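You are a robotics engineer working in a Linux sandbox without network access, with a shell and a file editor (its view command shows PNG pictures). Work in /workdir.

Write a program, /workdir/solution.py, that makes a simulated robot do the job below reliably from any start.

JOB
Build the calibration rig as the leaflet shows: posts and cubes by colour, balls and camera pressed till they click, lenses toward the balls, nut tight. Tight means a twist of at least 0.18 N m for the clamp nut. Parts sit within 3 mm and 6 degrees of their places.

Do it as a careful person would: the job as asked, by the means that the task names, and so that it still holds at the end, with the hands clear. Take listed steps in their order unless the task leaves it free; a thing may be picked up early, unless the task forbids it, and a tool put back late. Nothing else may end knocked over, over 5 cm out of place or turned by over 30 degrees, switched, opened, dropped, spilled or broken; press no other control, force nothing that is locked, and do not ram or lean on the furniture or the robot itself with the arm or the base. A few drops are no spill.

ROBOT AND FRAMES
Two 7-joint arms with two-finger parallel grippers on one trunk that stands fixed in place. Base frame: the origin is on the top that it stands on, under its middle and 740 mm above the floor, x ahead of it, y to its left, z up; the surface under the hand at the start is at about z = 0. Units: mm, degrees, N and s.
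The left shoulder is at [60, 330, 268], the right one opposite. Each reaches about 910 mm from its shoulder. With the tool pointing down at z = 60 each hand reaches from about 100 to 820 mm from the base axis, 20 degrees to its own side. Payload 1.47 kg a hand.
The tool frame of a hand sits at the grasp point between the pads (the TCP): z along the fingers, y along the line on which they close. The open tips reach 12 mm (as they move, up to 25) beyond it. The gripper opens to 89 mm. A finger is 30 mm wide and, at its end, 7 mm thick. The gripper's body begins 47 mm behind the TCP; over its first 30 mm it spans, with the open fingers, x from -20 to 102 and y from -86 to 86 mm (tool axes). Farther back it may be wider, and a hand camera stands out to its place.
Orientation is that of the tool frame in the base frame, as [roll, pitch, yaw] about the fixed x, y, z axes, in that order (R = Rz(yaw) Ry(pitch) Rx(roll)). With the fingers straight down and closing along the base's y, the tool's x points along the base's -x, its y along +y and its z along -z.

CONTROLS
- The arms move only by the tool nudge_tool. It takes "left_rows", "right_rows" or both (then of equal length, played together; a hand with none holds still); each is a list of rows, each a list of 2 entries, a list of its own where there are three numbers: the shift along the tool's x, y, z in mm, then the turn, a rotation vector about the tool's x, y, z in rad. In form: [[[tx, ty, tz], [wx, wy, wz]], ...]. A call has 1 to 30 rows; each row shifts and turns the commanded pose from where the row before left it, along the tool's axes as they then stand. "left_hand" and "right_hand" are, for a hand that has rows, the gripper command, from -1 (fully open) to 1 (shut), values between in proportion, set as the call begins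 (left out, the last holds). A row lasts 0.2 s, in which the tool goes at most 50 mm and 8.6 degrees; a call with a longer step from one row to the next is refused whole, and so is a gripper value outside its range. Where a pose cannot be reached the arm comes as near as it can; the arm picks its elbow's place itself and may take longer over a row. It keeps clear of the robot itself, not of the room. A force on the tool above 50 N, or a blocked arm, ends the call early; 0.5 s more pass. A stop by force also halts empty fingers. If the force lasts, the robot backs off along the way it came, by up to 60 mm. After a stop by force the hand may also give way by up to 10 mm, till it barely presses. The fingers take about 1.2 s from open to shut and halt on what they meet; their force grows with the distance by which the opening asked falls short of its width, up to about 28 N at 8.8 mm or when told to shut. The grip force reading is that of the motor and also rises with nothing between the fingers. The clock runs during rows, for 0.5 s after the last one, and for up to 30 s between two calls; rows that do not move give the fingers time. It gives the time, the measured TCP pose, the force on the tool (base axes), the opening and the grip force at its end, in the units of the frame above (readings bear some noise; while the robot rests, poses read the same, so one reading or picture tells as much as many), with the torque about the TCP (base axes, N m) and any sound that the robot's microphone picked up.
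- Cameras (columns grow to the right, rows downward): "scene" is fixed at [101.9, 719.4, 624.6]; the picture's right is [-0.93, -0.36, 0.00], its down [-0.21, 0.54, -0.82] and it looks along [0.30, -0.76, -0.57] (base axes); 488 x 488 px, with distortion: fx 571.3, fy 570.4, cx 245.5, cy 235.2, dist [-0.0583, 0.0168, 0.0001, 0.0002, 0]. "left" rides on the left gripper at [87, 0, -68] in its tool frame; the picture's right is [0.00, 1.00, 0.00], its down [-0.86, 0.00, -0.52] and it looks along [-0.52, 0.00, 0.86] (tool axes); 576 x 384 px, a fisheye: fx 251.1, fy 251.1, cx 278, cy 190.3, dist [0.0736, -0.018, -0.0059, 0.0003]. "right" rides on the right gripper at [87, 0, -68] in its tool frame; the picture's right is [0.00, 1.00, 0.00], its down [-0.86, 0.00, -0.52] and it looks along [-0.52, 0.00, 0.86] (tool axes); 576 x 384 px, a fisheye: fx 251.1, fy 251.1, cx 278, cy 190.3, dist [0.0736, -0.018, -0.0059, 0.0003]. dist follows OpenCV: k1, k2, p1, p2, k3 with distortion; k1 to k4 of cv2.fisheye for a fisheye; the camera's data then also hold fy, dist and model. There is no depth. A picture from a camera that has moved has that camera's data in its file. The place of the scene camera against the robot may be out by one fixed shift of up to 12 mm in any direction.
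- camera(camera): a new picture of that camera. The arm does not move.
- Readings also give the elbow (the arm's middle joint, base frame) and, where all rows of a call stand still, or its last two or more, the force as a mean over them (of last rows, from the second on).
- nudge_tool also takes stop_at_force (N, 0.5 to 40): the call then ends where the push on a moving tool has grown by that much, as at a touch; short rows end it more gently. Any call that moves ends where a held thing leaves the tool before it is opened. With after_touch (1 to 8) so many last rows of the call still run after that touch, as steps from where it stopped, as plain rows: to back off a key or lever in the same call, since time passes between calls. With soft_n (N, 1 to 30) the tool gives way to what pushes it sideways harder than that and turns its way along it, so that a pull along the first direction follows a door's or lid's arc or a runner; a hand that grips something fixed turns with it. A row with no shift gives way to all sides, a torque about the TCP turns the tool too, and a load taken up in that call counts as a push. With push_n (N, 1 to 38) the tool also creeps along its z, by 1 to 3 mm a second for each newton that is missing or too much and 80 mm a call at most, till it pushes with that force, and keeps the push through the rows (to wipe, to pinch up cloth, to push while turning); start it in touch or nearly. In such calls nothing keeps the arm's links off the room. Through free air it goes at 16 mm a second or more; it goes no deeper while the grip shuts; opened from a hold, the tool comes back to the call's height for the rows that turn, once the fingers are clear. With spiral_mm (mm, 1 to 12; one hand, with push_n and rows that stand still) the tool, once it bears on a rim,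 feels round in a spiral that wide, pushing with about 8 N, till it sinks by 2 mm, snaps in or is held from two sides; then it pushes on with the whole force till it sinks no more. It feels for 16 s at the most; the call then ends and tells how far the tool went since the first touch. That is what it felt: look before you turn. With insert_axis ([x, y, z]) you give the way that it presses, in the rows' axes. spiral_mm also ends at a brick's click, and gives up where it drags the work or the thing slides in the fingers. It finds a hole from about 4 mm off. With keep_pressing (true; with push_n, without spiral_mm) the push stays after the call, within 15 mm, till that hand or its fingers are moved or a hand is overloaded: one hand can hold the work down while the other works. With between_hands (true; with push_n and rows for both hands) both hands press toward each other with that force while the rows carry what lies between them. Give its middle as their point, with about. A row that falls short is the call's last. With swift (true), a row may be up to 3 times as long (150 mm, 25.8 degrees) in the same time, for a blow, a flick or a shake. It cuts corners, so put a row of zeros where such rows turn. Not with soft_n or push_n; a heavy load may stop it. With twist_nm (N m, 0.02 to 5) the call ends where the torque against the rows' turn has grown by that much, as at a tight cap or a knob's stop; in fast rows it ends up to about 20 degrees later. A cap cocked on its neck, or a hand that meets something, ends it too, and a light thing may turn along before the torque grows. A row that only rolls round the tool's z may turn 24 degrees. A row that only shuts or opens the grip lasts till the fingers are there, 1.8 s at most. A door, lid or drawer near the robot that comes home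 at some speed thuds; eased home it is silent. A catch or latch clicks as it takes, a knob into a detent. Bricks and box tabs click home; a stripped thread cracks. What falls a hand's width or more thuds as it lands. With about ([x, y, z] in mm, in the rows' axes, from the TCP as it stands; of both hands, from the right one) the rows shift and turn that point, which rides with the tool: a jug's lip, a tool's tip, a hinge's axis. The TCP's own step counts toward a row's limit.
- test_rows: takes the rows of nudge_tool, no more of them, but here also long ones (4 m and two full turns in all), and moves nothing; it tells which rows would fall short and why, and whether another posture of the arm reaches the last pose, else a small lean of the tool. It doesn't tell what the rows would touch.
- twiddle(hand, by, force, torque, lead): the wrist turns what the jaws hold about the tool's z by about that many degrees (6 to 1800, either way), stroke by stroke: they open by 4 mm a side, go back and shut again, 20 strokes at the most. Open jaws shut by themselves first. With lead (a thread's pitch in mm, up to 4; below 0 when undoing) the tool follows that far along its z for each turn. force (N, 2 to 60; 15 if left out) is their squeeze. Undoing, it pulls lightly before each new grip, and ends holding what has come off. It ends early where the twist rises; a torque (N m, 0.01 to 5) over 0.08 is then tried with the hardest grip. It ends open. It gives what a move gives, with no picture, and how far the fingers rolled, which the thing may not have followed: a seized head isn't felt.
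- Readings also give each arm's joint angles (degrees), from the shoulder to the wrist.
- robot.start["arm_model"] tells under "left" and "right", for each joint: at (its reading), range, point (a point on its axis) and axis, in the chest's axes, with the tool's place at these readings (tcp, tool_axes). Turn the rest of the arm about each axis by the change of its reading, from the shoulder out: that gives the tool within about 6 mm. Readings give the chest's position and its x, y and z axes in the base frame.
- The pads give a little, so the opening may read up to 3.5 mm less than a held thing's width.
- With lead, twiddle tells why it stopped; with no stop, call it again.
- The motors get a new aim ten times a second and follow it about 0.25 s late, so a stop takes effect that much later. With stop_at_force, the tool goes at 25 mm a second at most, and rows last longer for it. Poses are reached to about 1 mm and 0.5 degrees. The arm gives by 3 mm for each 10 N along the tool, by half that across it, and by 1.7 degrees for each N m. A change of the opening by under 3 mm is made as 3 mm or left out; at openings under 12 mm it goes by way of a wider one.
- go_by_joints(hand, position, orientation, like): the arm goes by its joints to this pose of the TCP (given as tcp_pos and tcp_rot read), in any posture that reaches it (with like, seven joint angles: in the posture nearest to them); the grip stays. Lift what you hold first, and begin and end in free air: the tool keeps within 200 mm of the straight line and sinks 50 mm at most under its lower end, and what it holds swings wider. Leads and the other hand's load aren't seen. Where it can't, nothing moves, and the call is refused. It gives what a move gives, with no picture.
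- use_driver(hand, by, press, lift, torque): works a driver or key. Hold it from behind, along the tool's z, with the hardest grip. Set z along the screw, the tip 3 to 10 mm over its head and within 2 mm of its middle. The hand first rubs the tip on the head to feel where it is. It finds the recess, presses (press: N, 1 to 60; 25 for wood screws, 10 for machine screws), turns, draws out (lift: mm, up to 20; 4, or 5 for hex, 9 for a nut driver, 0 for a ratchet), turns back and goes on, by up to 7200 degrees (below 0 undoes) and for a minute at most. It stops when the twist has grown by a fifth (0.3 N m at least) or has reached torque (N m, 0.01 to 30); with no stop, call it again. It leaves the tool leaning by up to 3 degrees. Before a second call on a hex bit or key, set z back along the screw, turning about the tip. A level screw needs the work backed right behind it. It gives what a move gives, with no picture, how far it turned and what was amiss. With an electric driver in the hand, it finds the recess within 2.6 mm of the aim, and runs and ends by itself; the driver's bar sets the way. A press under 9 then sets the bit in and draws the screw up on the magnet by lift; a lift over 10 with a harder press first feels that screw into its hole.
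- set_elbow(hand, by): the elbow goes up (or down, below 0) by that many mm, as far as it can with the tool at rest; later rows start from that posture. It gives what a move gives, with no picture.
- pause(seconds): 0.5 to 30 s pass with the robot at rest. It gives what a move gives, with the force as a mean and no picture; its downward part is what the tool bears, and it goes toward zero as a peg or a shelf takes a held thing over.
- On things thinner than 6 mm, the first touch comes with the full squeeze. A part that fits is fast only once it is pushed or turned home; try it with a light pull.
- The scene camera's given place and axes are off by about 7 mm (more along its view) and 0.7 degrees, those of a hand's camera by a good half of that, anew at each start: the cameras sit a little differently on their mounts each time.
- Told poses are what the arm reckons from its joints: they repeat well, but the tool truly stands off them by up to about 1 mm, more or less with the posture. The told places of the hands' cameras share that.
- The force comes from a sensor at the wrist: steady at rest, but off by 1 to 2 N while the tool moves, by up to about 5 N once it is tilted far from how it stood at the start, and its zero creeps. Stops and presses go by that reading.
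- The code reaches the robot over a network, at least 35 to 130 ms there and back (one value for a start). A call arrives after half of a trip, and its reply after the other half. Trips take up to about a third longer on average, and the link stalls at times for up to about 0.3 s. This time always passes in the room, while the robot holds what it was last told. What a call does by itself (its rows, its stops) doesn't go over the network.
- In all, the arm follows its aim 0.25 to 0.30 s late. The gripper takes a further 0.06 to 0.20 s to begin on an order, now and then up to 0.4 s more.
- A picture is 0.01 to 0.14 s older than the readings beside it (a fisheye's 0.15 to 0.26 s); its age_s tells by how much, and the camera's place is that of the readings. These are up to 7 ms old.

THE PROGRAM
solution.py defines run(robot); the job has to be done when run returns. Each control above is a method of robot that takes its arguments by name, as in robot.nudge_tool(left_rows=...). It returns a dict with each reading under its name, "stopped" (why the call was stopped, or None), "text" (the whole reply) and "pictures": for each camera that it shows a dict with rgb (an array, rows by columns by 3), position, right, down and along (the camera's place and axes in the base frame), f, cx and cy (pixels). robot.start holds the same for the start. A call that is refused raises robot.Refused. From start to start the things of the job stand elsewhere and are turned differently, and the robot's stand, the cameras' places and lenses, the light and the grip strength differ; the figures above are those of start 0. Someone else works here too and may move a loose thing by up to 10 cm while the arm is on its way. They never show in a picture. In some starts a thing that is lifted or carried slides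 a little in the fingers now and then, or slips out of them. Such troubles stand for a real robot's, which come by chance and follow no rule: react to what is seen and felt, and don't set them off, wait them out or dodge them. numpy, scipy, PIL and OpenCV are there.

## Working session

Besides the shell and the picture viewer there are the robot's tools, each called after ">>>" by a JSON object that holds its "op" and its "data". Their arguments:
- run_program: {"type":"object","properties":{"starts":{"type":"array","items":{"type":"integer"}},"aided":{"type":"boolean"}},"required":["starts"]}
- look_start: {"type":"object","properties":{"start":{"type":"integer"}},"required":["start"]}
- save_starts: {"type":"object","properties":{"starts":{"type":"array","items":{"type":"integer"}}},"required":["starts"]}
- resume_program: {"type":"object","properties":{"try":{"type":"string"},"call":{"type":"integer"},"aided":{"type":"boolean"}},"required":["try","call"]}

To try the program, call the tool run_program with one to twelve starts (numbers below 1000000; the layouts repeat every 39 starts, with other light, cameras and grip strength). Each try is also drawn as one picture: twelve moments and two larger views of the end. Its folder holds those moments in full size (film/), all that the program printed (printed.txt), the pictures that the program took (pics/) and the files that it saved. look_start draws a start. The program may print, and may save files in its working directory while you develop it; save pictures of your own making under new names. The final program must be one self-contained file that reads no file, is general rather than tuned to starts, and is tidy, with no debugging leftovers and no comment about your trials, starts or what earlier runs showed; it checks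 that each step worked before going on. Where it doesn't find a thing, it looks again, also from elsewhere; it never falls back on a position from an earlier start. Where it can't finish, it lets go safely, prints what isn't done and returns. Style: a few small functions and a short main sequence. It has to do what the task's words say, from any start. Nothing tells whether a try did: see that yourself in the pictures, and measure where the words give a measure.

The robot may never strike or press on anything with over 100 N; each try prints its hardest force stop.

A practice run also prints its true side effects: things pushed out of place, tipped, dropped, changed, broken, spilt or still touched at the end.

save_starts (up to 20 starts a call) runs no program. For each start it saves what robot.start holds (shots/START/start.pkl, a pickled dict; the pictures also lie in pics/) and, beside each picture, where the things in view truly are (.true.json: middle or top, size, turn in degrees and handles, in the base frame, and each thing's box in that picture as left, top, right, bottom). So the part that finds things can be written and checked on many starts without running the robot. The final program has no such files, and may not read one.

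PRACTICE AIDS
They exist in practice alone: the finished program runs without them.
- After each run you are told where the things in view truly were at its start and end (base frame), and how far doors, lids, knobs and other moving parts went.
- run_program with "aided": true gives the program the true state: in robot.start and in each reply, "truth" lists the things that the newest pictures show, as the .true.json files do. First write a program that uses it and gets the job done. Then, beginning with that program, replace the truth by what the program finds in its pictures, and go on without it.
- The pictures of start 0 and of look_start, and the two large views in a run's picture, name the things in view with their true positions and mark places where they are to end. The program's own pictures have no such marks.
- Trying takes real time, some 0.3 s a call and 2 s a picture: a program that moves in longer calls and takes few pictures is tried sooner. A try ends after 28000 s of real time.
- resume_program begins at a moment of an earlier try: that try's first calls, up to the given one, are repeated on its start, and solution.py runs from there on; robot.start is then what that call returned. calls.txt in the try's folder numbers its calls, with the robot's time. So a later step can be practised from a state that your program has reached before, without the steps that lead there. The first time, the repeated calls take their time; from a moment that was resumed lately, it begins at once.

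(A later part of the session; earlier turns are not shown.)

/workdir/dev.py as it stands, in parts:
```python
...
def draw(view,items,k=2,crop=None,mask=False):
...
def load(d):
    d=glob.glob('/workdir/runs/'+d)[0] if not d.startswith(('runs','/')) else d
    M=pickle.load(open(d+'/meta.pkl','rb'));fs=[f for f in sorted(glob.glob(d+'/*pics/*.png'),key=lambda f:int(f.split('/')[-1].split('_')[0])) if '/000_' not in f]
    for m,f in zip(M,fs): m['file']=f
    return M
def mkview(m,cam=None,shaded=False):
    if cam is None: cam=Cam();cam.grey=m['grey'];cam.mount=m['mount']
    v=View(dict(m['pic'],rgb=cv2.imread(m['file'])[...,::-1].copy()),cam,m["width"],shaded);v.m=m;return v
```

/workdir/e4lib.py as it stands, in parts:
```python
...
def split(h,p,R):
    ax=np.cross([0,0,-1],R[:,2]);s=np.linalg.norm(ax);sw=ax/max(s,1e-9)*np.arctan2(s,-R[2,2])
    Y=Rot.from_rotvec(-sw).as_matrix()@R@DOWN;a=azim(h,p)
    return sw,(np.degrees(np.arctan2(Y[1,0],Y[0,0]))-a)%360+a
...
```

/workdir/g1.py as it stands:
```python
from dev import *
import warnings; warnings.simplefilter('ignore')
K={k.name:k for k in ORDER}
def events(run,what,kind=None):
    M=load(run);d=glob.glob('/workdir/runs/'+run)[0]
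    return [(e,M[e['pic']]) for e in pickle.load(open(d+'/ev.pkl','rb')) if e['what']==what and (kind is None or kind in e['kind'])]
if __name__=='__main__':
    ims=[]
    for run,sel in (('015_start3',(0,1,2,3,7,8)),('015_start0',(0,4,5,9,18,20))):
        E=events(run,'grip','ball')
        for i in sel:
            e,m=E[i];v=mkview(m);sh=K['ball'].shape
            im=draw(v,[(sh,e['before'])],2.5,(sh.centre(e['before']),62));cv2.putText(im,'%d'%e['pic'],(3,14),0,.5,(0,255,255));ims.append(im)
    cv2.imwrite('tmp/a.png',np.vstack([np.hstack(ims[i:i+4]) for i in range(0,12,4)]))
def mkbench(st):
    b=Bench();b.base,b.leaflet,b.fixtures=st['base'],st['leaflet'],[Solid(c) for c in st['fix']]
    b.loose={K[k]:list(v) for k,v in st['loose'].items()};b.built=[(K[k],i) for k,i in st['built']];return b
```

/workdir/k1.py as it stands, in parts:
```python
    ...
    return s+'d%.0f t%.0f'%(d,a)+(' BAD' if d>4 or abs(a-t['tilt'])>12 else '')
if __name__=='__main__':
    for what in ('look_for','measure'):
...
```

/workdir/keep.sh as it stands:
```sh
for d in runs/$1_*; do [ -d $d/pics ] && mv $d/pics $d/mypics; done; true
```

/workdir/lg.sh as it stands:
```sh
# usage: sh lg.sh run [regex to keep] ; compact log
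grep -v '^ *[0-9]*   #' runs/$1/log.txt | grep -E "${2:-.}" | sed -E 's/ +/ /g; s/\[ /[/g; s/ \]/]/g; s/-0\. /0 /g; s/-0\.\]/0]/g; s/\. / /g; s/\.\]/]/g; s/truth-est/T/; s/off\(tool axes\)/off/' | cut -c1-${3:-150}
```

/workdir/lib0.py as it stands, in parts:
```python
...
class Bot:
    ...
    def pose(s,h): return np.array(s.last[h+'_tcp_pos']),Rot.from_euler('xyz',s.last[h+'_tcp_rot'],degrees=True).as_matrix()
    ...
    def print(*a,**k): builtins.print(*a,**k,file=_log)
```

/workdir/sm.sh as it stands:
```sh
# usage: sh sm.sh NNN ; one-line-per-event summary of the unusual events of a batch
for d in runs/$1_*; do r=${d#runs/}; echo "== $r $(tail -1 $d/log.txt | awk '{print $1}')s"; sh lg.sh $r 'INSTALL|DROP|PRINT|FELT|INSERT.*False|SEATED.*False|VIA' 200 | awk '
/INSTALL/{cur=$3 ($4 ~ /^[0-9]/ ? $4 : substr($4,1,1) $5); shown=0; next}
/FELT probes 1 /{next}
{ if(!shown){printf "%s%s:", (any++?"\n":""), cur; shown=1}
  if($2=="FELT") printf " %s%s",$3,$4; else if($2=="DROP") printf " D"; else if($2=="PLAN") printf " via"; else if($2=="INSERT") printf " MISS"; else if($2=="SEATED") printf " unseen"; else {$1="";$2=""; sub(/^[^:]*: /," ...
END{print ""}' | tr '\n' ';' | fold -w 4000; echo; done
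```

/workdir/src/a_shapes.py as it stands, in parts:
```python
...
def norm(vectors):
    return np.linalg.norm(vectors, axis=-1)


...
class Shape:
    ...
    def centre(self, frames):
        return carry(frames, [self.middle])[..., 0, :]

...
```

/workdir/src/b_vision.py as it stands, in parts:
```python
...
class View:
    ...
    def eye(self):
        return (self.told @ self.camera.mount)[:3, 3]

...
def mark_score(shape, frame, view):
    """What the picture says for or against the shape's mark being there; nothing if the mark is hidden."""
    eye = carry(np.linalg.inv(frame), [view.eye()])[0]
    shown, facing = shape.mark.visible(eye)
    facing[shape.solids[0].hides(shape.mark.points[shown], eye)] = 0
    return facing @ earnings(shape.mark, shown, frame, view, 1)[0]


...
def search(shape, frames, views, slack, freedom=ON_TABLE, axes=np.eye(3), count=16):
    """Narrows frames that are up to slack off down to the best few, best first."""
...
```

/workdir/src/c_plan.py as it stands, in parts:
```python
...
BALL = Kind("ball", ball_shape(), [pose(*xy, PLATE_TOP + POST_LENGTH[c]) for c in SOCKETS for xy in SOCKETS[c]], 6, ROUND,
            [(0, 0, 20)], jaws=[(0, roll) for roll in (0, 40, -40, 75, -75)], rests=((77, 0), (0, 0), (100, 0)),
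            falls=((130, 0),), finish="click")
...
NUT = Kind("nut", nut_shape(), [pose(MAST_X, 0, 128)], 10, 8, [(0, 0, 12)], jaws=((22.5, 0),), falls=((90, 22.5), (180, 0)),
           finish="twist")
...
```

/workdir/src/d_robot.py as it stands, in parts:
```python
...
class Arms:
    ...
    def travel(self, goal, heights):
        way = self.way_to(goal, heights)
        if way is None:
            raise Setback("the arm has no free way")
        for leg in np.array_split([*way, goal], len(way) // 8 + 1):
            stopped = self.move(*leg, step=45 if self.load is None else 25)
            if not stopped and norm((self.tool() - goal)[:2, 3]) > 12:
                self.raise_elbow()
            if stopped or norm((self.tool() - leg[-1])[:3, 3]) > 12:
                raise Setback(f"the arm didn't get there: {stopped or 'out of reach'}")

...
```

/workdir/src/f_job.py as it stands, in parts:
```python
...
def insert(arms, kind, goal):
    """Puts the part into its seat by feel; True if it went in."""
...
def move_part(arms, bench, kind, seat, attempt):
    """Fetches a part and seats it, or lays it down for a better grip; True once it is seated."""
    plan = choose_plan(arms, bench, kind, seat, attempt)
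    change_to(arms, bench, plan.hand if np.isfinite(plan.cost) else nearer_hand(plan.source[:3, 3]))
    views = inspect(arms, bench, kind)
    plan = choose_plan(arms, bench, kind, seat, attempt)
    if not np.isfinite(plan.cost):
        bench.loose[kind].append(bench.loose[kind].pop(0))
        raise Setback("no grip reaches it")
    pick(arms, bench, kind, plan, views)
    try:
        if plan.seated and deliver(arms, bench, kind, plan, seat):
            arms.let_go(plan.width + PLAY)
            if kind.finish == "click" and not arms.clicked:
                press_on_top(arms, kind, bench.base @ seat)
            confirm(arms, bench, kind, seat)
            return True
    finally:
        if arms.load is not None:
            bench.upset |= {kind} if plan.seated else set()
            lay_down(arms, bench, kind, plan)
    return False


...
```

>>> {"op": "run_program", "data": {"starts": [17,6,5,29,35,2], "aided": true}}

```text
start 17: the program ran to its end; ended at 5884 s after 2946 calls; force stops 0; side effects: none; picture: runs/021_start17/film.png
truly, at the start (base frame, mm): rig base middle [398.0, -66.0, 17.0], turned -68.0 degrees; red post middle [590.0, -318.0, 29.0], turned -45.0 degrees; yellow post middle [516.0, -245.0, 39.0], turned -45.0 degrees; blue post middle [593.0, -242.0, 49.0], turned -45.0 degrees; red post middle [553.0, -281.0, 29.0], turned -45.0 degrees; blue post middle [629.0, -279.0, 49.0], turned -45.0 degrees; yellow post middle [556.0, -205.0, 39.0], turned -45.0 degrees; green tag cube middle [168.0, -151.0, 17.0], turned 26.0 degrees; orange tag cube middle [41.0, -121.0, 17.0], turned -65.0 degrees; camera mast middle [276.0, 92.0, 66.0], turned -45.0 degrees; camera bracket middle [123.0, 35.0, 9.0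], turned -124.0 degrees; marker ball middle [270.0, -341.0, 11.0], turned -153.0 degrees; marker ball middle [468.0, -366.0, 19.0], turned -45.0 degrees; marker ball middle [393.0, -492.0, 11.0], turned 78.0 degrees; marker ball middle [471.0, -290.0, 19.0], turned -45.0 degrees; marker ball middle [508.0, -327.0, 19.0], turned -45.0 degrees
truly, at the end (base frame, mm): rig base middle [398.0, -66.0, 17.0], turned -68.0 degrees; red post middle [335.0, -65.0, 38.0], turned -109.0 degrees; yellow post middle [361.0, -130.0, 48.0], turned -97.0 degrees; blue post middle [468.0, -86.0, 58.0], turned -124.0 degrees; red post middle [477.0, -156.0, 38.0], turned -30.0 degrees; blue post middle [403.0, -186.0, 58.0], turned -93.0 degrees; yellow post middle [442.0, -21.0, 48.0], turned 95.0 degrees; green tag cube middle [312.0, -4.0, 29.0], turned -68.0 degrees; orange tag cube middle [416.0, 38.0, 29.0], turned -159.0 degrees; camera mast middle [358.0, 32.0, 75.0], turned -68.0 degrees; camera bracket middle [366.0, 12.0, 122.0], turned -68.0 degrees; marker ball middle [335.0, -65.0, 73.0], turned -157.0 degrees; marker ball middle [468.0, -86.0, 113.0], turned -178.0 degrees; marker ball middle [442.0, -21.0, 93.0], turned -173.0 degrees; marker ball middle [448.0, 53.0, 14.0], turned -105.0 degrees; marker ball middle [477.0, -156.0, 73.0], turned -42.0 degrees
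Not done (test): ball, nut, camera

start 6: the program ran to its end; ended at 4976 s after 2551 calls; force stops 0; side effects: none; picture: runs/021_start6/film.png
truly, at the start (base frame, mm): rig base middle [268.0, 28.0, 17.0], turned 32.0 degrees; red post middle [392.0, -292.0, 29.0], turned -90.0 degrees; yellow post middle [392.0, -188.0, 39.0], turned -90.0 degrees; blue post middle [448.0, -240.0, 49.0], turned -90.0 degrees; red post middle [392.0, -240.0, 29.0], turned -90.0 degrees; blue post middle [448.0, -292.0, 49.0], turned -90.0 degrees; yellow post middle [448.0, -188.0, 39.0], turned -90.0 degrees; green tag cube middle [187.0, 261.0, 17.0], turned -125.0 degrees; orange tag cube middle [249.0, 226.0, 17.0], turned 87.0 degrees; camera mast middle [460.0, 220.0, 66.0], turned -90.0 degrees; camera bracket middle [402.0, 311.0, 9.0], turned -26.0 degrees; marker ball middle [185.0, -179.0, 11.0], turned -1.0 degrees; marker ball middle [166.0, -242.0, 11.0], turned 72.0 degrees; marker ball middle [323.0, -356.0, 11.0], turned 3.0 degrees; marker ball middle [282.0, -146.0, 11.0], turned 94.0 degrees; marker ball middle [328.0, -240.0, 19.0], turned -90.0 degrees
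truly, at the end (base frame, mm): rig base middle [267.0, 28.0, 17.0], turned 32.0 degrees; red post middle [343.0, 122.0, 38.0], turned -40.0 degrees; yellow post middle [216.0, 65.0, 48.0], turned -77.0 degrees; blue post middle [384.0, 54.0, 58.0], turned 149.0 degrees; red post middle [277.0, -34.0, 38.0], turned 130.0 degrees; blue post middle [275.0, 102.0, 58.0], turned 76.0 degrees; yellow post middle [336.0, 3.0, 48.0], turned -49.0 degrees; green tag cube middle [221.0, -67.0, 29.0], turned -148.0 degrees; orange tag cube middle [162.0, 29.0, 29.0], turned 122.0 degrees; camera mast middle [175.0, -28.0, 75.0], turned -148.0 degrees; camera bracket middle [193.0, -17.0, 122.0], turned 32.0 degrees; marker ball middle [277.0, -34.0, 73.0], turned -145.0 degrees; marker ball middle [275.0, 102.0, 113.0], turned -40.0 degrees; marker ball middle [216.0, 65.0, 93.0], turned -42.0 degrees; marker ball middle [336.0, 3.0, 93.0], turned -13.0 degrees; marker ball middle [551.0, -108.0, 15.0], turned 147.0 degrees
Not done (test): ball, nut, camera

start 5: the program ran to its end; ended at 5394 s after 2643 calls; force stops 0; side effects: none; picture: runs/021_start5/film.png
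truly, at the start (base frame, mm): rig base middle [262.0, 9.0, 17.0], turned 173.0 degrees; red post middle [392.0, -242.0, 29.0], turned -90.0 degrees; yellow post middle [392.0, -138.0, 39.0], turned -90.0 degrees; blue post middle [448.0, -190.0, 49.0], turned -90.0 degrees; red post middle [392.0, -190.0, 29.0], turned -90.0 degrees; blue post middle [448.0, -242.0, 49.0], turned -90.0 degrees; yellow post middle [448.0, -138.0, 39.0], turned -90.0 degrees; green tag cube middle [285.0, 222.0, 17.0], turned -43.0 degrees; orange tag cube middle [239.0, 315.0, 17.0], turned 95.0 degrees; camera mast middle [460.0, 270.0, 66.0], turned -90.0 degrees; camera bracket middle [519.0, 470.0, 9.0], turned -10.0 degrees; marker ball middle [185.0, -134.0, 11.0], turned 93.0 degrees; marker ball middle [168.0, -210.0, 11.0], turned 93.0 degrees; marker ball middle [252.0, -342.0, 11.0], turned -123.0 degrees; marker ball middle [328.0, -138.0, 19.0], turned -90.0 degrees; marker ball middle [328.0, -190.0, 19.0], turned -90.0 degrees
truly, at the end (base frame, mm): rig base middle [262.0, 10.0, 17.0], turned 173.0 degrees; red post middle [294.0, 65.0, 38.0], turned -65.0 degrees; yellow post middle [315.0, -24.0, 18.0], turned 147.0 degrees; blue post middle [211.0, -43.0, 58.0], turned 35.0 degrees; red post middle [145.0, -17.0, 38.0], turned -41.0 degrees; blue post middle [155.0, 63.0, 58.0], turned 3.0 degrees; yellow post middle [280.0, -51.0, 48.0], turned -170.0 degrees; green tag cube middle [358.0, 55.0, 29.0], turned -7.0 degrees; orange tag cube middle [345.0, -57.0, 29.0], turned -8.0 degrees; camera mast middle [369.0, -3.0, 75.0], turned 173.0 degrees; camera bracket middle [348.0, 0.0, 122.0], turned 173.0 degrees; marker ball middle [211.0, -43.0, 113.0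], turned 178.0 degrees; marker ball middle [294.0, 65.0, 73.0], turned -64.0 degrees; marker ball middle [145.0, -17.0, 73.0], turned 53.0 degrees; marker ball middle [344.0, -95.0, 11.0], turned 106.0 degrees; marker ball middle [280.0, -51.0, 93.0], turned 131.0 degrees
Not done (test): yellow post, ball, nut, camera

start 29: the program ran to its end; ended at 6166 s after 2989 calls; force stops 0; side effects: none; picture: runs/021_start29/film.png
truly, at the start (base frame, mm): rig base middle [346.0, 103.0, 17.0], turned 23.0 degrees; red post middle [392.0, -192.0, 29.0], turned -90.0 degrees; yellow post middle [392.0, -88.0, 39.0], turned -90.0 degrees; blue post middle [448.0, -140.0, 49.0], turned -90.0 degrees; red post middle [392.0, -140.0, 29.0], turned -90.0 degrees; blue post middle [448.0, -192.0, 49.0], turned -90.0 degrees; yellow post middle [448.0, -88.0, 39.0], turned -90.0 degrees; green tag cube middle [167.0, 307.0, 17.0], turned -170.0 degrees; orange tag cube middle [284.0, 303.0, 17.0], turned 164.0 degrees; camera mast middle [460.0, 320.0, 66.0], turned -90.0 degrees; camera bracket middle [512.0, 434.0, 9.0], turned 136.0 degrees; marker ball middle [239.0, -85.0, 12.0], turned -136.0 degrees; marker ball middle [92.0, 7.0, 11.0], turned 74.0 degrees; marker ball middle [222.0, -287.0, 11.0], turned -148.0 degrees; marker ball middle [328.0, -88.0, 19.0], turned -90.0 degrees; marker ball middle [328.0, -140.0, 19.0], turned -90.0 degrees
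truly, at the end (base frame, mm): rig base middle [346.0, 103.0, 17.0], turned 23.0 degrees; red post middle [434.0, 184.0, 38.0], turned -41.0 degrees; blue post middle [365.0, 174.0, 58.0], turned -70.0 degrees; red post middle [346.0, 39.0, 38.0], turned 177.0 degrees; blue post middle [465.0, 110.0, 58.0], turned 22.0 degrees; yellow post middle [411.0, 67.0, 48.0], turned -86.0 degrees; green tag cube middle [285.0, 16.0, 29.0], turned 114.0 degrees; orange tag cube middle [242.0, 118.0, 29.0], turned -156.0 degrees; camera mast middle [247.0, 60.0, 75.0], turned 24.0 degrees; camera bracket middle [266.0, 68.0, 123.0], turned 23.0 degrees; marker ball middle [411.0, 67.0, 93.0], turned 113.0 degrees; marker ball middle [92.0, 7.0, 11.0], turned 74.0 degrees; marker ball middle [365.0, 174.0, 113.0], turned -140.0 degrees; marker ball middle [328.0, -88.0, 19.0], turned -90.0 degrees; marker ball middle [301.0, 146.0, 93.0], turned 38.0 degrees; marker ball middle [465.0, 110.0, 113.0], turned 174.0 degrees
Not done (test): ball, camera

start 35: the program ran to its end; ended at 5635 s after 2776 calls; force stops 0; side effects: none; picture: runs/021_start35/film.png
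truly, at the start (base frame, mm): rig base middle [237.0, -62.0, 17.0], turned -1.0 degrees; red post middle [342.0, -392.0, 29.0], turned -90.0 degrees; yellow post middle [342.0, -288.0, 39.0], turned -90.0 degrees; blue post middle [398.0, -340.0, 49.0], turned -90.0 degrees; red post middle [342.0, -340.0, 29.0], turned -90.0 degrees; blue post middle [398.0, -392.0, 49.0], turned -90.0 degrees; yellow post middle [398.0, -288.0, 39.0], turned -90.0 degrees; green tag cube middle [276.0, 145.0, 17.0], turned -114.0 degrees; orange tag cube middle [79.0, 204.0, 17.0], turned -167.0 degrees; camera mast middle [410.0, 120.0, 66.0], turned -90.0 degrees; camera bracket middle [487.0, 244.0, 9.0], turned 10.0 degrees; marker ball middle [144.0, -192.0, 11.0], turned -80.0 degrees; marker ball middle [222.0, -340.0, 19.0], turned -90.0 degrees; marker ball middle [216.0, -456.0, 11.0], turned 79.0 degrees; marker ball middle [278.0, -288.0, 19.0], turned -90.0 degrees; marker ball middle [278.0, -340.0, 19.0], turned -90.0 degrees
truly, at the end (base frame, mm): rig base middle [236.0, -63.0, 17.0], turned 0.0 degrees; yellow post middle [212.0, -5.0, 48.0], turned -44.0 degrees; blue post middle [349.0, -103.0, 58.0], turned -124.0 degrees; red post middle [211.0, -121.0, 38.0], turned -90.0 degrees; blue post middle [282.0, -5.0, 58.0], turned -94.0 degrees; yellow post middle [281.0, -120.0, 48.0], turned 37.0 degrees; green tag cube middle [146.0, -118.0, 29.0], turned -90.0 degrees; orange tag cube middle [147.0, -6.0, 29.0], turned 0.0 degrees; camera mast middle [130.0, -62.0, 75.0], turned 180.0 degrees; camera bracket middle [152.0, -61.0, 123.0], turned 0.0 degrees; marker ball middle [350.0, -23.0, 73.0], turned -105.0 degrees; marker ball middle [434.0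, -212.0, 11.0], turned -127.0 degrees; marker ball middle [211.0, -121.0, 73.0], turned 9.0 degrees; marker ball middle [282.0, -5.0, 113.0], turned -84.0 degrees; marker ball middle [281.0, -120.0, 93.0], turned -22.0 degrees; marker ball middle [212.0, -5.0, 93.0], turned -30.0 degrees
Not done (test): ball

start 2: the program ran to its end; ended at 4115 s after 2118 calls; force stops 0; side effects: none; picture: runs/021_start2/film.png
truly, at the start (base frame, mm): rig base middle [398.0, 86.0, 17.0], turned 98.0 degrees; red post middle [392.0, -242.0, 29.0], turned -90.0 degrees; yellow post middle [392.0, -138.0, 39.0], turned -90.0 degrees; blue post middle [448.0, -190.0, 49.0], turned -90.0 degrees; red post middle [392.0, -190.0, 29.0], turned -90.0 degrees; blue post middle [448.0, -242.0, 49.0], turned -90.0 degrees; yellow post middle [448.0, -138.0, 39.0], turned -90.0 degrees; green tag cube middle [266.0, 100.0, 17.0], turned -1.0 degrees; orange tag cube middle [234.0, 397.0, 17.0], turned -48.0 degrees; camera mast middle [460.0, 270.0, 66.0], turned -90.0 degrees; camera bracket middle [331.0, 350.0, 9.0], turned 133.0 degrees; marker ball middle [180.0, -71.0, 11.0], turned -55.0 degrees; marker ball middle [115.0, -124.0, 11.0], turned -177.0 degrees; marker ball middle [272.0, -342.0, 11.0], turned 119.0 degrees; marker ball middle [246.0, -43.0, 11.0], turned -97.0 degrees; marker ball middle [328.0, -190.0, 19.0], turned -90.0 degrees
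truly, at the end (base frame, mm): rig base middle [398.0, 86.0, 17.0], turned 98.0 degrees; red post middle [459.0, 69.0, 38.0], turned -58.0 degrees; yellow post middle [449.0, 138.0, 48.0], turned -46.0 degrees; blue post middle [335.0, 121.0, 58.0], turned -36.0 degrees; red post middle [342.0, 191.0, 38.0], turned -68.0 degrees; blue post middle [422.0, 203.0, 58.0], turned -29.0 degrees; yellow post middle [344.0, 52.0, 48.0], turned -59.0 degrees; green tag cube middle [467.0, 5.0, 29.0], turned 98.0 degrees; orange tag cube middle [357.0, -12.0, 29.0], turned 9.0 degrees; camera mast middle [414.0, -21.0, 75.0], turned -172.0 degrees; camera bracket middle [411.0, 0.0, 122.0], turned 98.0 degrees; marker ball middle [342.0, 191.0, 73.0], turned 78.0 degrees; marker ball middle [344.0, 52.0, 93.0], turned 83.0 degrees; marker ball middle [449.0, 138.0, 93.0], turned -156.0 degrees; marker ball middle [422.0, 203.0, 113.0], turned 168.0 degrees; marker ball middle [459.0, 69.0, 73.0], turned -125.0 degrees
Not done (test): nut, camera
```

```bash
cd /workdir; sh keep.sh 021; ls runs/021_start5 runs/021_start5/mypics | head -12; sed -i "s/'INSTALL|PRINT|FELT/'INSTALL|DROP|PRINT|FELT/; s/else if(\$2==\"PLAN\")/else if(\$2==\"DROP\") printf \" D\"; else if(\$2==\"PLAN\")/" sm.sh; sh sm.sh 021 | sed 's/\[it slipped out of the fingers\]/!/g; s/it isn.t where it was seen/gone/g; s/the fingers didn.t close on it squarely/askew/g; s/no grip reaches it/nogrip/g; s/the arm has no free way/noway/g; s/something is in the fingers. way/blocked/g'
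```

```text
runs/021_start5:
calls.txt
ev.pkl
film
film.png
log.txt
meta.pkl
mypics
printed.txt
solution.py

runs/021_start5/mypics:
== 021_start17 6490s
mast0: D ! via spirals1;orangec0: [gone] D !;bluep0: D ! spirals1;bluep1: spirals1;yellowp0: D ! via !;yellowp1: spirals1;redp0: spirals1;redp1: spirals1;ball0: D !;ball1: via;ball2: [  pressed on top False] unseen unseen [it didn't stay in its seat] [nogrip] probes4;ball3: D !;ball4: [gone] via;ball5: [nogrip] [nogrip] [gone];nut0: [gone] D !;nut0: [gone] [ball, nut, camera];
== 021_start2 4292s
mast0: D !;orangec0: D !;greenc0: D ! via [noway];bluep0: D !;bluep1: D !;yellowp0: spirals1;yellowp1: spirals1;redp1: spirals1;ball0: D !;ball1: D !;ball4: D !;ball5: D !;nut0: [it has moved] [gone] via D !;nut0: [nut, camera];
== 021_start29 6455s
mast0: ! via [gone] spirals1;greenc0: D ! spirals1;bluep0: spirals1;yellowp0: D ! spirals1;redp1: spirals1;ball0: via D ! [blocked] [blocked] [blocked] [blocked];ball1: [blocked] [blocked] [blocked] [blocked] [blocked];ball2: via [blocked] [blocked] [blocked] [blocked] [blocked];ball3: [blocked] [blocked] [blocked] [blocked] [blocked];ball4: [blocked] [blocked] via [blocked] [blocked] [blocked];ball5: [blocked] [blocked] via [blocked] [blocked] [blocked];ball0: [blocked] [blocked] [blocked];ball1: [blocked] [blocked] [blocked];ball2: [blocked] [  pressed on top False] unseen unseen [it didn't stay in its seat];ball3: D !;ball4: via D !;bracket0: D ! [the base is out of sight];nut0: D !;camera0: D ! [nogrip] [nogrip] [nogrip] [nogrip];camera0: [nogrip] [nogrip] [nogrip] [ball, camera];
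== 021_start35 6194s
mast0: D ! spirals1;orangec0: D ! [noway] ! spirals1;greenc0: D !;bluep0: D ! spirals1;bluep1: D ! spirals1;yellowp0: D ! spirals1;yellowp1: D ! via spirals2 MISS !;redp0: spirals1;redp1: spirals1;ball0: via;ball1: D ! probes2;ball5: D !;ball5: via;bracket0: D !;nut0: via D ! spirals2 MISS;camera0: D ! spirals1 [ball];
== 021_start5 5792s
orangec0: spirals1;greenc0: D !;bluep0: D ! [nogrip] spirals1;bluep1: [nogrip] [nogrip] [nogrip] [nogrip] [nogrip];yellowp0: spirals1;yellowp1: D ! [nogrip] [nogrip] [nogrip] [nogrip];redp1: D ! spirals1 MISS ! spirals1;bluep1: via D ! spirals2 MISS;yellowp1: [nogrip] [nogrip] [nogrip];ball0: [gone] [gone] via ! probes24;ball2: D ! via;ball4: D ! via;ball5: D ! [nogrip] [nogrip] [nogrip] [nogrip];ball5: [nogrip] [nogrip] [nogrip];bracket0: D !;nut0: D ! [nogrip] [nogrip] [nogrip] [nogrip];nut0: [nogrip] [nogrip] [nogrip] [yellow post, ball, nut, camera];
== 021_start6 5399s
mast0: spirals2 MISS spirals1;bluep1: D !;yellowp1: D !;redp0: spirals1;redp1: D ! via spirals1 MISS;ball0: via D !;ball1: probes9 [  pressed on top False] unseen unseen [it didn't stay in its seat] via;ball2: D ! probes10;ball3: via probes3;ball4: D !;ball5: [gone] [it has moved] via [it has moved] [it has moved] via [it has moved];ball5: via D ! [nogrip] [nogrip];nut0: D ! [noway];nut0: [ball, nut, camera];
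```

```bash
cd /workdir && for s in 17 29 6; do echo "== $s"; n=$(grep -n 'pressed on top' runs/021_start$s/log.txt | head -1 | cut -d: -f1); head -$n runs/021_start$s/log.txt | grep -E 'SEEN|PLAN|GRIP|AIM|FELT|INSERT' | tail -6 | sed -E 's/ +/ /g' | cut -c1-150; head -$n runs/021_start$s/log.txt | grep -E 'press<insert|PIC.*deliver' | tail -7 | sed -E 's/ +/ /g; s/<[a-z_<]*//; s/J \[[^]]*\]//' | cut -c1-140; done
```

```text
== 17
2313 SEEN ball [ 460.8 -279. 7.9] [133.9 -43.8 0. ] 0.41 truth-est [ 1.5 -3. 0.3] yaw -45.0 tilt 0
2313 PLAN ball right seated cost 2.1 w 24.1 tilts 14 30 hold [ 0. -0. 15.9]
2342 GRIP ball foot [ 0.4 -0. 0.3] rot [-0. -0. -0.] 0.12->0.21 truth-est [1.2 0.9 1.8] yaw 82.0 tilt 44
2343 AIM [ 0. -0. 0.] [0. 0. 0.]
2350 FELT probes 1 [0. 0.] h 2.1
2371 INSERT ball True off(tool axes) [-1.7 0.5 3.2] dz -3.6 F [-0.5, 0.9, 28.7] 
2357 #1058 _dropping r t1996 [441.0, -29.4, 109.7] [179.9, -30.3, 82.0] F [-1.0, 0.7, 8.8] w 23.6  
2359 #1059 _dropping r t1997 [441.6, -29.3, 109.6] [179.9, -30.1, 82.0] F [-0.9, 0.7, 13.6] w 23.6  
2362 #1060 _dropping r t1998 [441.7, -29.3, 109.6] [179.7, -30.1, 82.6] F [-0.7, 0.8, 16.2] w 23.6  
2364 #1061 _dropping r t1999 [441.8, -29.7, 109.6] [179.8, -30.1, 82.0] F [-0.8, 0.9, 20.7] w 23.6  
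2366 #1062 _dropping r t2000 [441.8, -29.7, 109.5] [179.6, -30.2, 82.1] F [-0.5, 0.9, 23.6] w 23.6  
2369 #1063 _dropping r t2002 [440.9, -28.9, 109.4] [179.7, -30.3, 81.9] F [-0.5, 1.1, 28.0] w 23.6  
2371 #1064 _dropping r t2003 [441.1, -29.7, 108.3] [180.0, -30.2, 82.2] F [-0.5, 0.9, 28.7] w 23.6  
== 29
3945 SEEN ball [ 312.6 -129.5 17.6] [151.3 -73.5 0. ] 0.41 truth-est [-21.2 -1.9 -5.1] yaw 171.0 tilt 77
3945 PLAN ball right seated cost 5.2 w 24.1 tilts 34 40 hold [ 0. -0. 18.9]
3976 GRIP ball foot [0.5 0.7 0.7] rot [ 0.1 0. -0. ] 0.09->0.43 truth-est [-3.2 2.8 0.4] yaw 44.0 tilt 74
3976 AIM [ 0. 0. -0.] [ 0. 0. -0.]
3983 FELT probes 1 [0. 0.] h 0.8
4007 INSERT ball True off(tool axes) [-3.7 -0.2 4.2] dz -5.6 F [0.7, 1.3, 32.5] 
3993 #1985 _dropping r t3967 [308.9, 136.3, 113.0] [179.6, -40.1, 128.3] F [0.8, 0.2, 19.3] w 23.5  
3995 #1986 _dropping r t3968 [309.0, 136.5, 112.9] [179.4, -40.2, 128.5] F [0.9, 0.2, 22.5] w 23.5  
3997 #1987 _dropping r t3969 [309.1, 136.5, 112.9] [179.5, -40.1, 128.9] F [1.2, -0.2, 25.5] w 23.5  
4000 #1988 _dropping r t3970 [308.1, 136.2, 112.1] [179.9, -40.0, 128.2] F [1.0, 1.0, 27.5] w 23.5  
4002 #1989 _dropping r t3971 [308.0, 136.2, 110.1] [179.8, -40.1, 128.3] F [1.1, 0.8, 29.5] w 23.5  
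4004 #1990 _dropping r t3972 [309.3, 136.3, 109.8] [179.9, -40.2, 128.3] F [0.7, 1.5, 32.3] w 23.5  
4007 #1991 _dropping r t3974 [308.2, 135.5, 107.2] [179.9, -40.2, 128.3] F [0.7, 1.3, 32.5] w 23.5  
== 6
1978 SEEN ball [ 328.7 -246.9 4.6] [-78.9 -16.5 0. ] 0.46 truth-est [-0.6 0.4 -0.1] yaw -92.0 tilt 0
1978 PLAN ball left seated cost 0.6 w 24.1 tilts 6 10 hold [-0. -0. 11.9]
2008 GRIP ball foot [ 0.4 0.1 -0.2] rot [ 0. -0.1 0.1] 0.24->0.27 truth-est [-0.8 2.4 -0.4] yaw -72.0 tilt 18
2008 AIM [-0. -0. -0.] [-0. -0. -0.]
2049 FELT probes 9 [3.6 0. ] h 2.5
2066 INSERT ball True off(tool axes) [-2.4 -0.2 5.7] dz -5.2 F [-3.3, -1.9, 27.2] 
2054 #912 _dropping l t1734 [275.5, -33.5, 90.4] [-179.8, 9.5, -58.4] F [-1.7, 1.7, 12.8] w 24.4  
2055 #913 _dropping l t1736 [275.4, -33.6, 90.3] [-180.0, 9.8, -58.0] F [-1.7, 1.2, 16.1] w 24.4  
2057 #914 _dropping l t1737 [276.2, -34.0, 90.2] [179.9, 9.6, -58.0] F [-2.4, 1.5, 19.9] w 24.4  
2059 #915 _dropping l t1738 [276.2, -33.6, 90.1] [-179.9, 9.8, -58.6] F [-2.1, 0.6, 24.6] w 24.4  
2062 #916 _dropping l t1739 [275.3, -33.6, 88.7] [179.8, 9.7, -58.4] F [-3.6, 0.3, 24.6] w 24.0  
2064 #917 _dropping l t1740 [275.1, -33.4, 86.4] [-179.9, 9.9, -58.5] F [-4.0, -1.5, 26.1] w 23.2  
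2066 #918 _dropping l t1741 [275.8, -32.7, 84.4] [-179.8, 10.1, -58.0] F [-3.3, -1.9, 27.2] w 23.2  
```

```bash
cd /workdir && export OMP_NUM_THREADS=1; cat > /tmp/t.py <<'E'
import sys;sys.path.insert(0,'/workdir')
from k1 import *
rows=[];sh=BALL.shape
def crop(m,f,over=False):
    v=mkview(m);c=sh.centre(f);R=30*251/norm(v.eye()-c);return cv2.resize(draw(v,[(sh,f)]*over,85/R,(c,R)),(170,170))
for run,x in (('021_start17',460.8),('021_start29',312.6),('021_start6',328.7)):
    E=pickle.load(open('runs/'+run+'/ev.pkl','rb'));M=load(run)
    i=[i for i,e in enumerate(E) if e['what']=='seen' and e['kind']=='ball' and abs(e['frame'][0,3]-x)<.1][-1];e=E[i];g=[g for g in E[i:] if g['what']=='grip'][0]
    r=[crop(m,e['frame']) for m in M[e['pic']-3:e['pic']+2]]+[crop(M[g['pic']],g['frame']),crop(M[g['pic']],g['frame'],True)];rows.append(np.hstack(r));print(run,e['pic'])
G=events('021_start2','grip','ball')[:4]+events('021_start35','grip','ball')[:3];rows.append(np.hstack([crop(m,g['frame']) for g,m in G]))
cv2.imwrite('tmp/a.png',np.vstack(rows))
for d in sorted(glob.glob('runs/021*')):
    o=[]
    for g,m in events(d[5:],'grip','ball'):
        t=[t for t in m['truth'] if 'ball' in t['name'] and norm(t['centre']-sh.centre(g['frame']))<15];v=mkview(m,shaded=True)
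        o.append('t%s:%d'%(t[0]['tilt'] if t else '?',mark_score(sh,g['frame'],v)))
    print(*o)
E
python /tmp/t.py
```

```text
021_start17 175
021_start29 338
021_start6 143
t0:17 t0:0 t44:0 t2:0 t2:0 t?:0 t1:31 t1:31
t2:0 t1:0 t1:0 t2:0 t2:0 t?:29 t1:0 t1:0
t74:0 t1:32 t1:0 t2:0 t?:30
t1:0 t2:0 t?:16 t0:21 t0:23
t11:12 t1:0 t0:34 t1:0
t?:23 t18:0 t1:31 t9:0 t2:0 t1:0
```

View /workdir/tmp/a.png

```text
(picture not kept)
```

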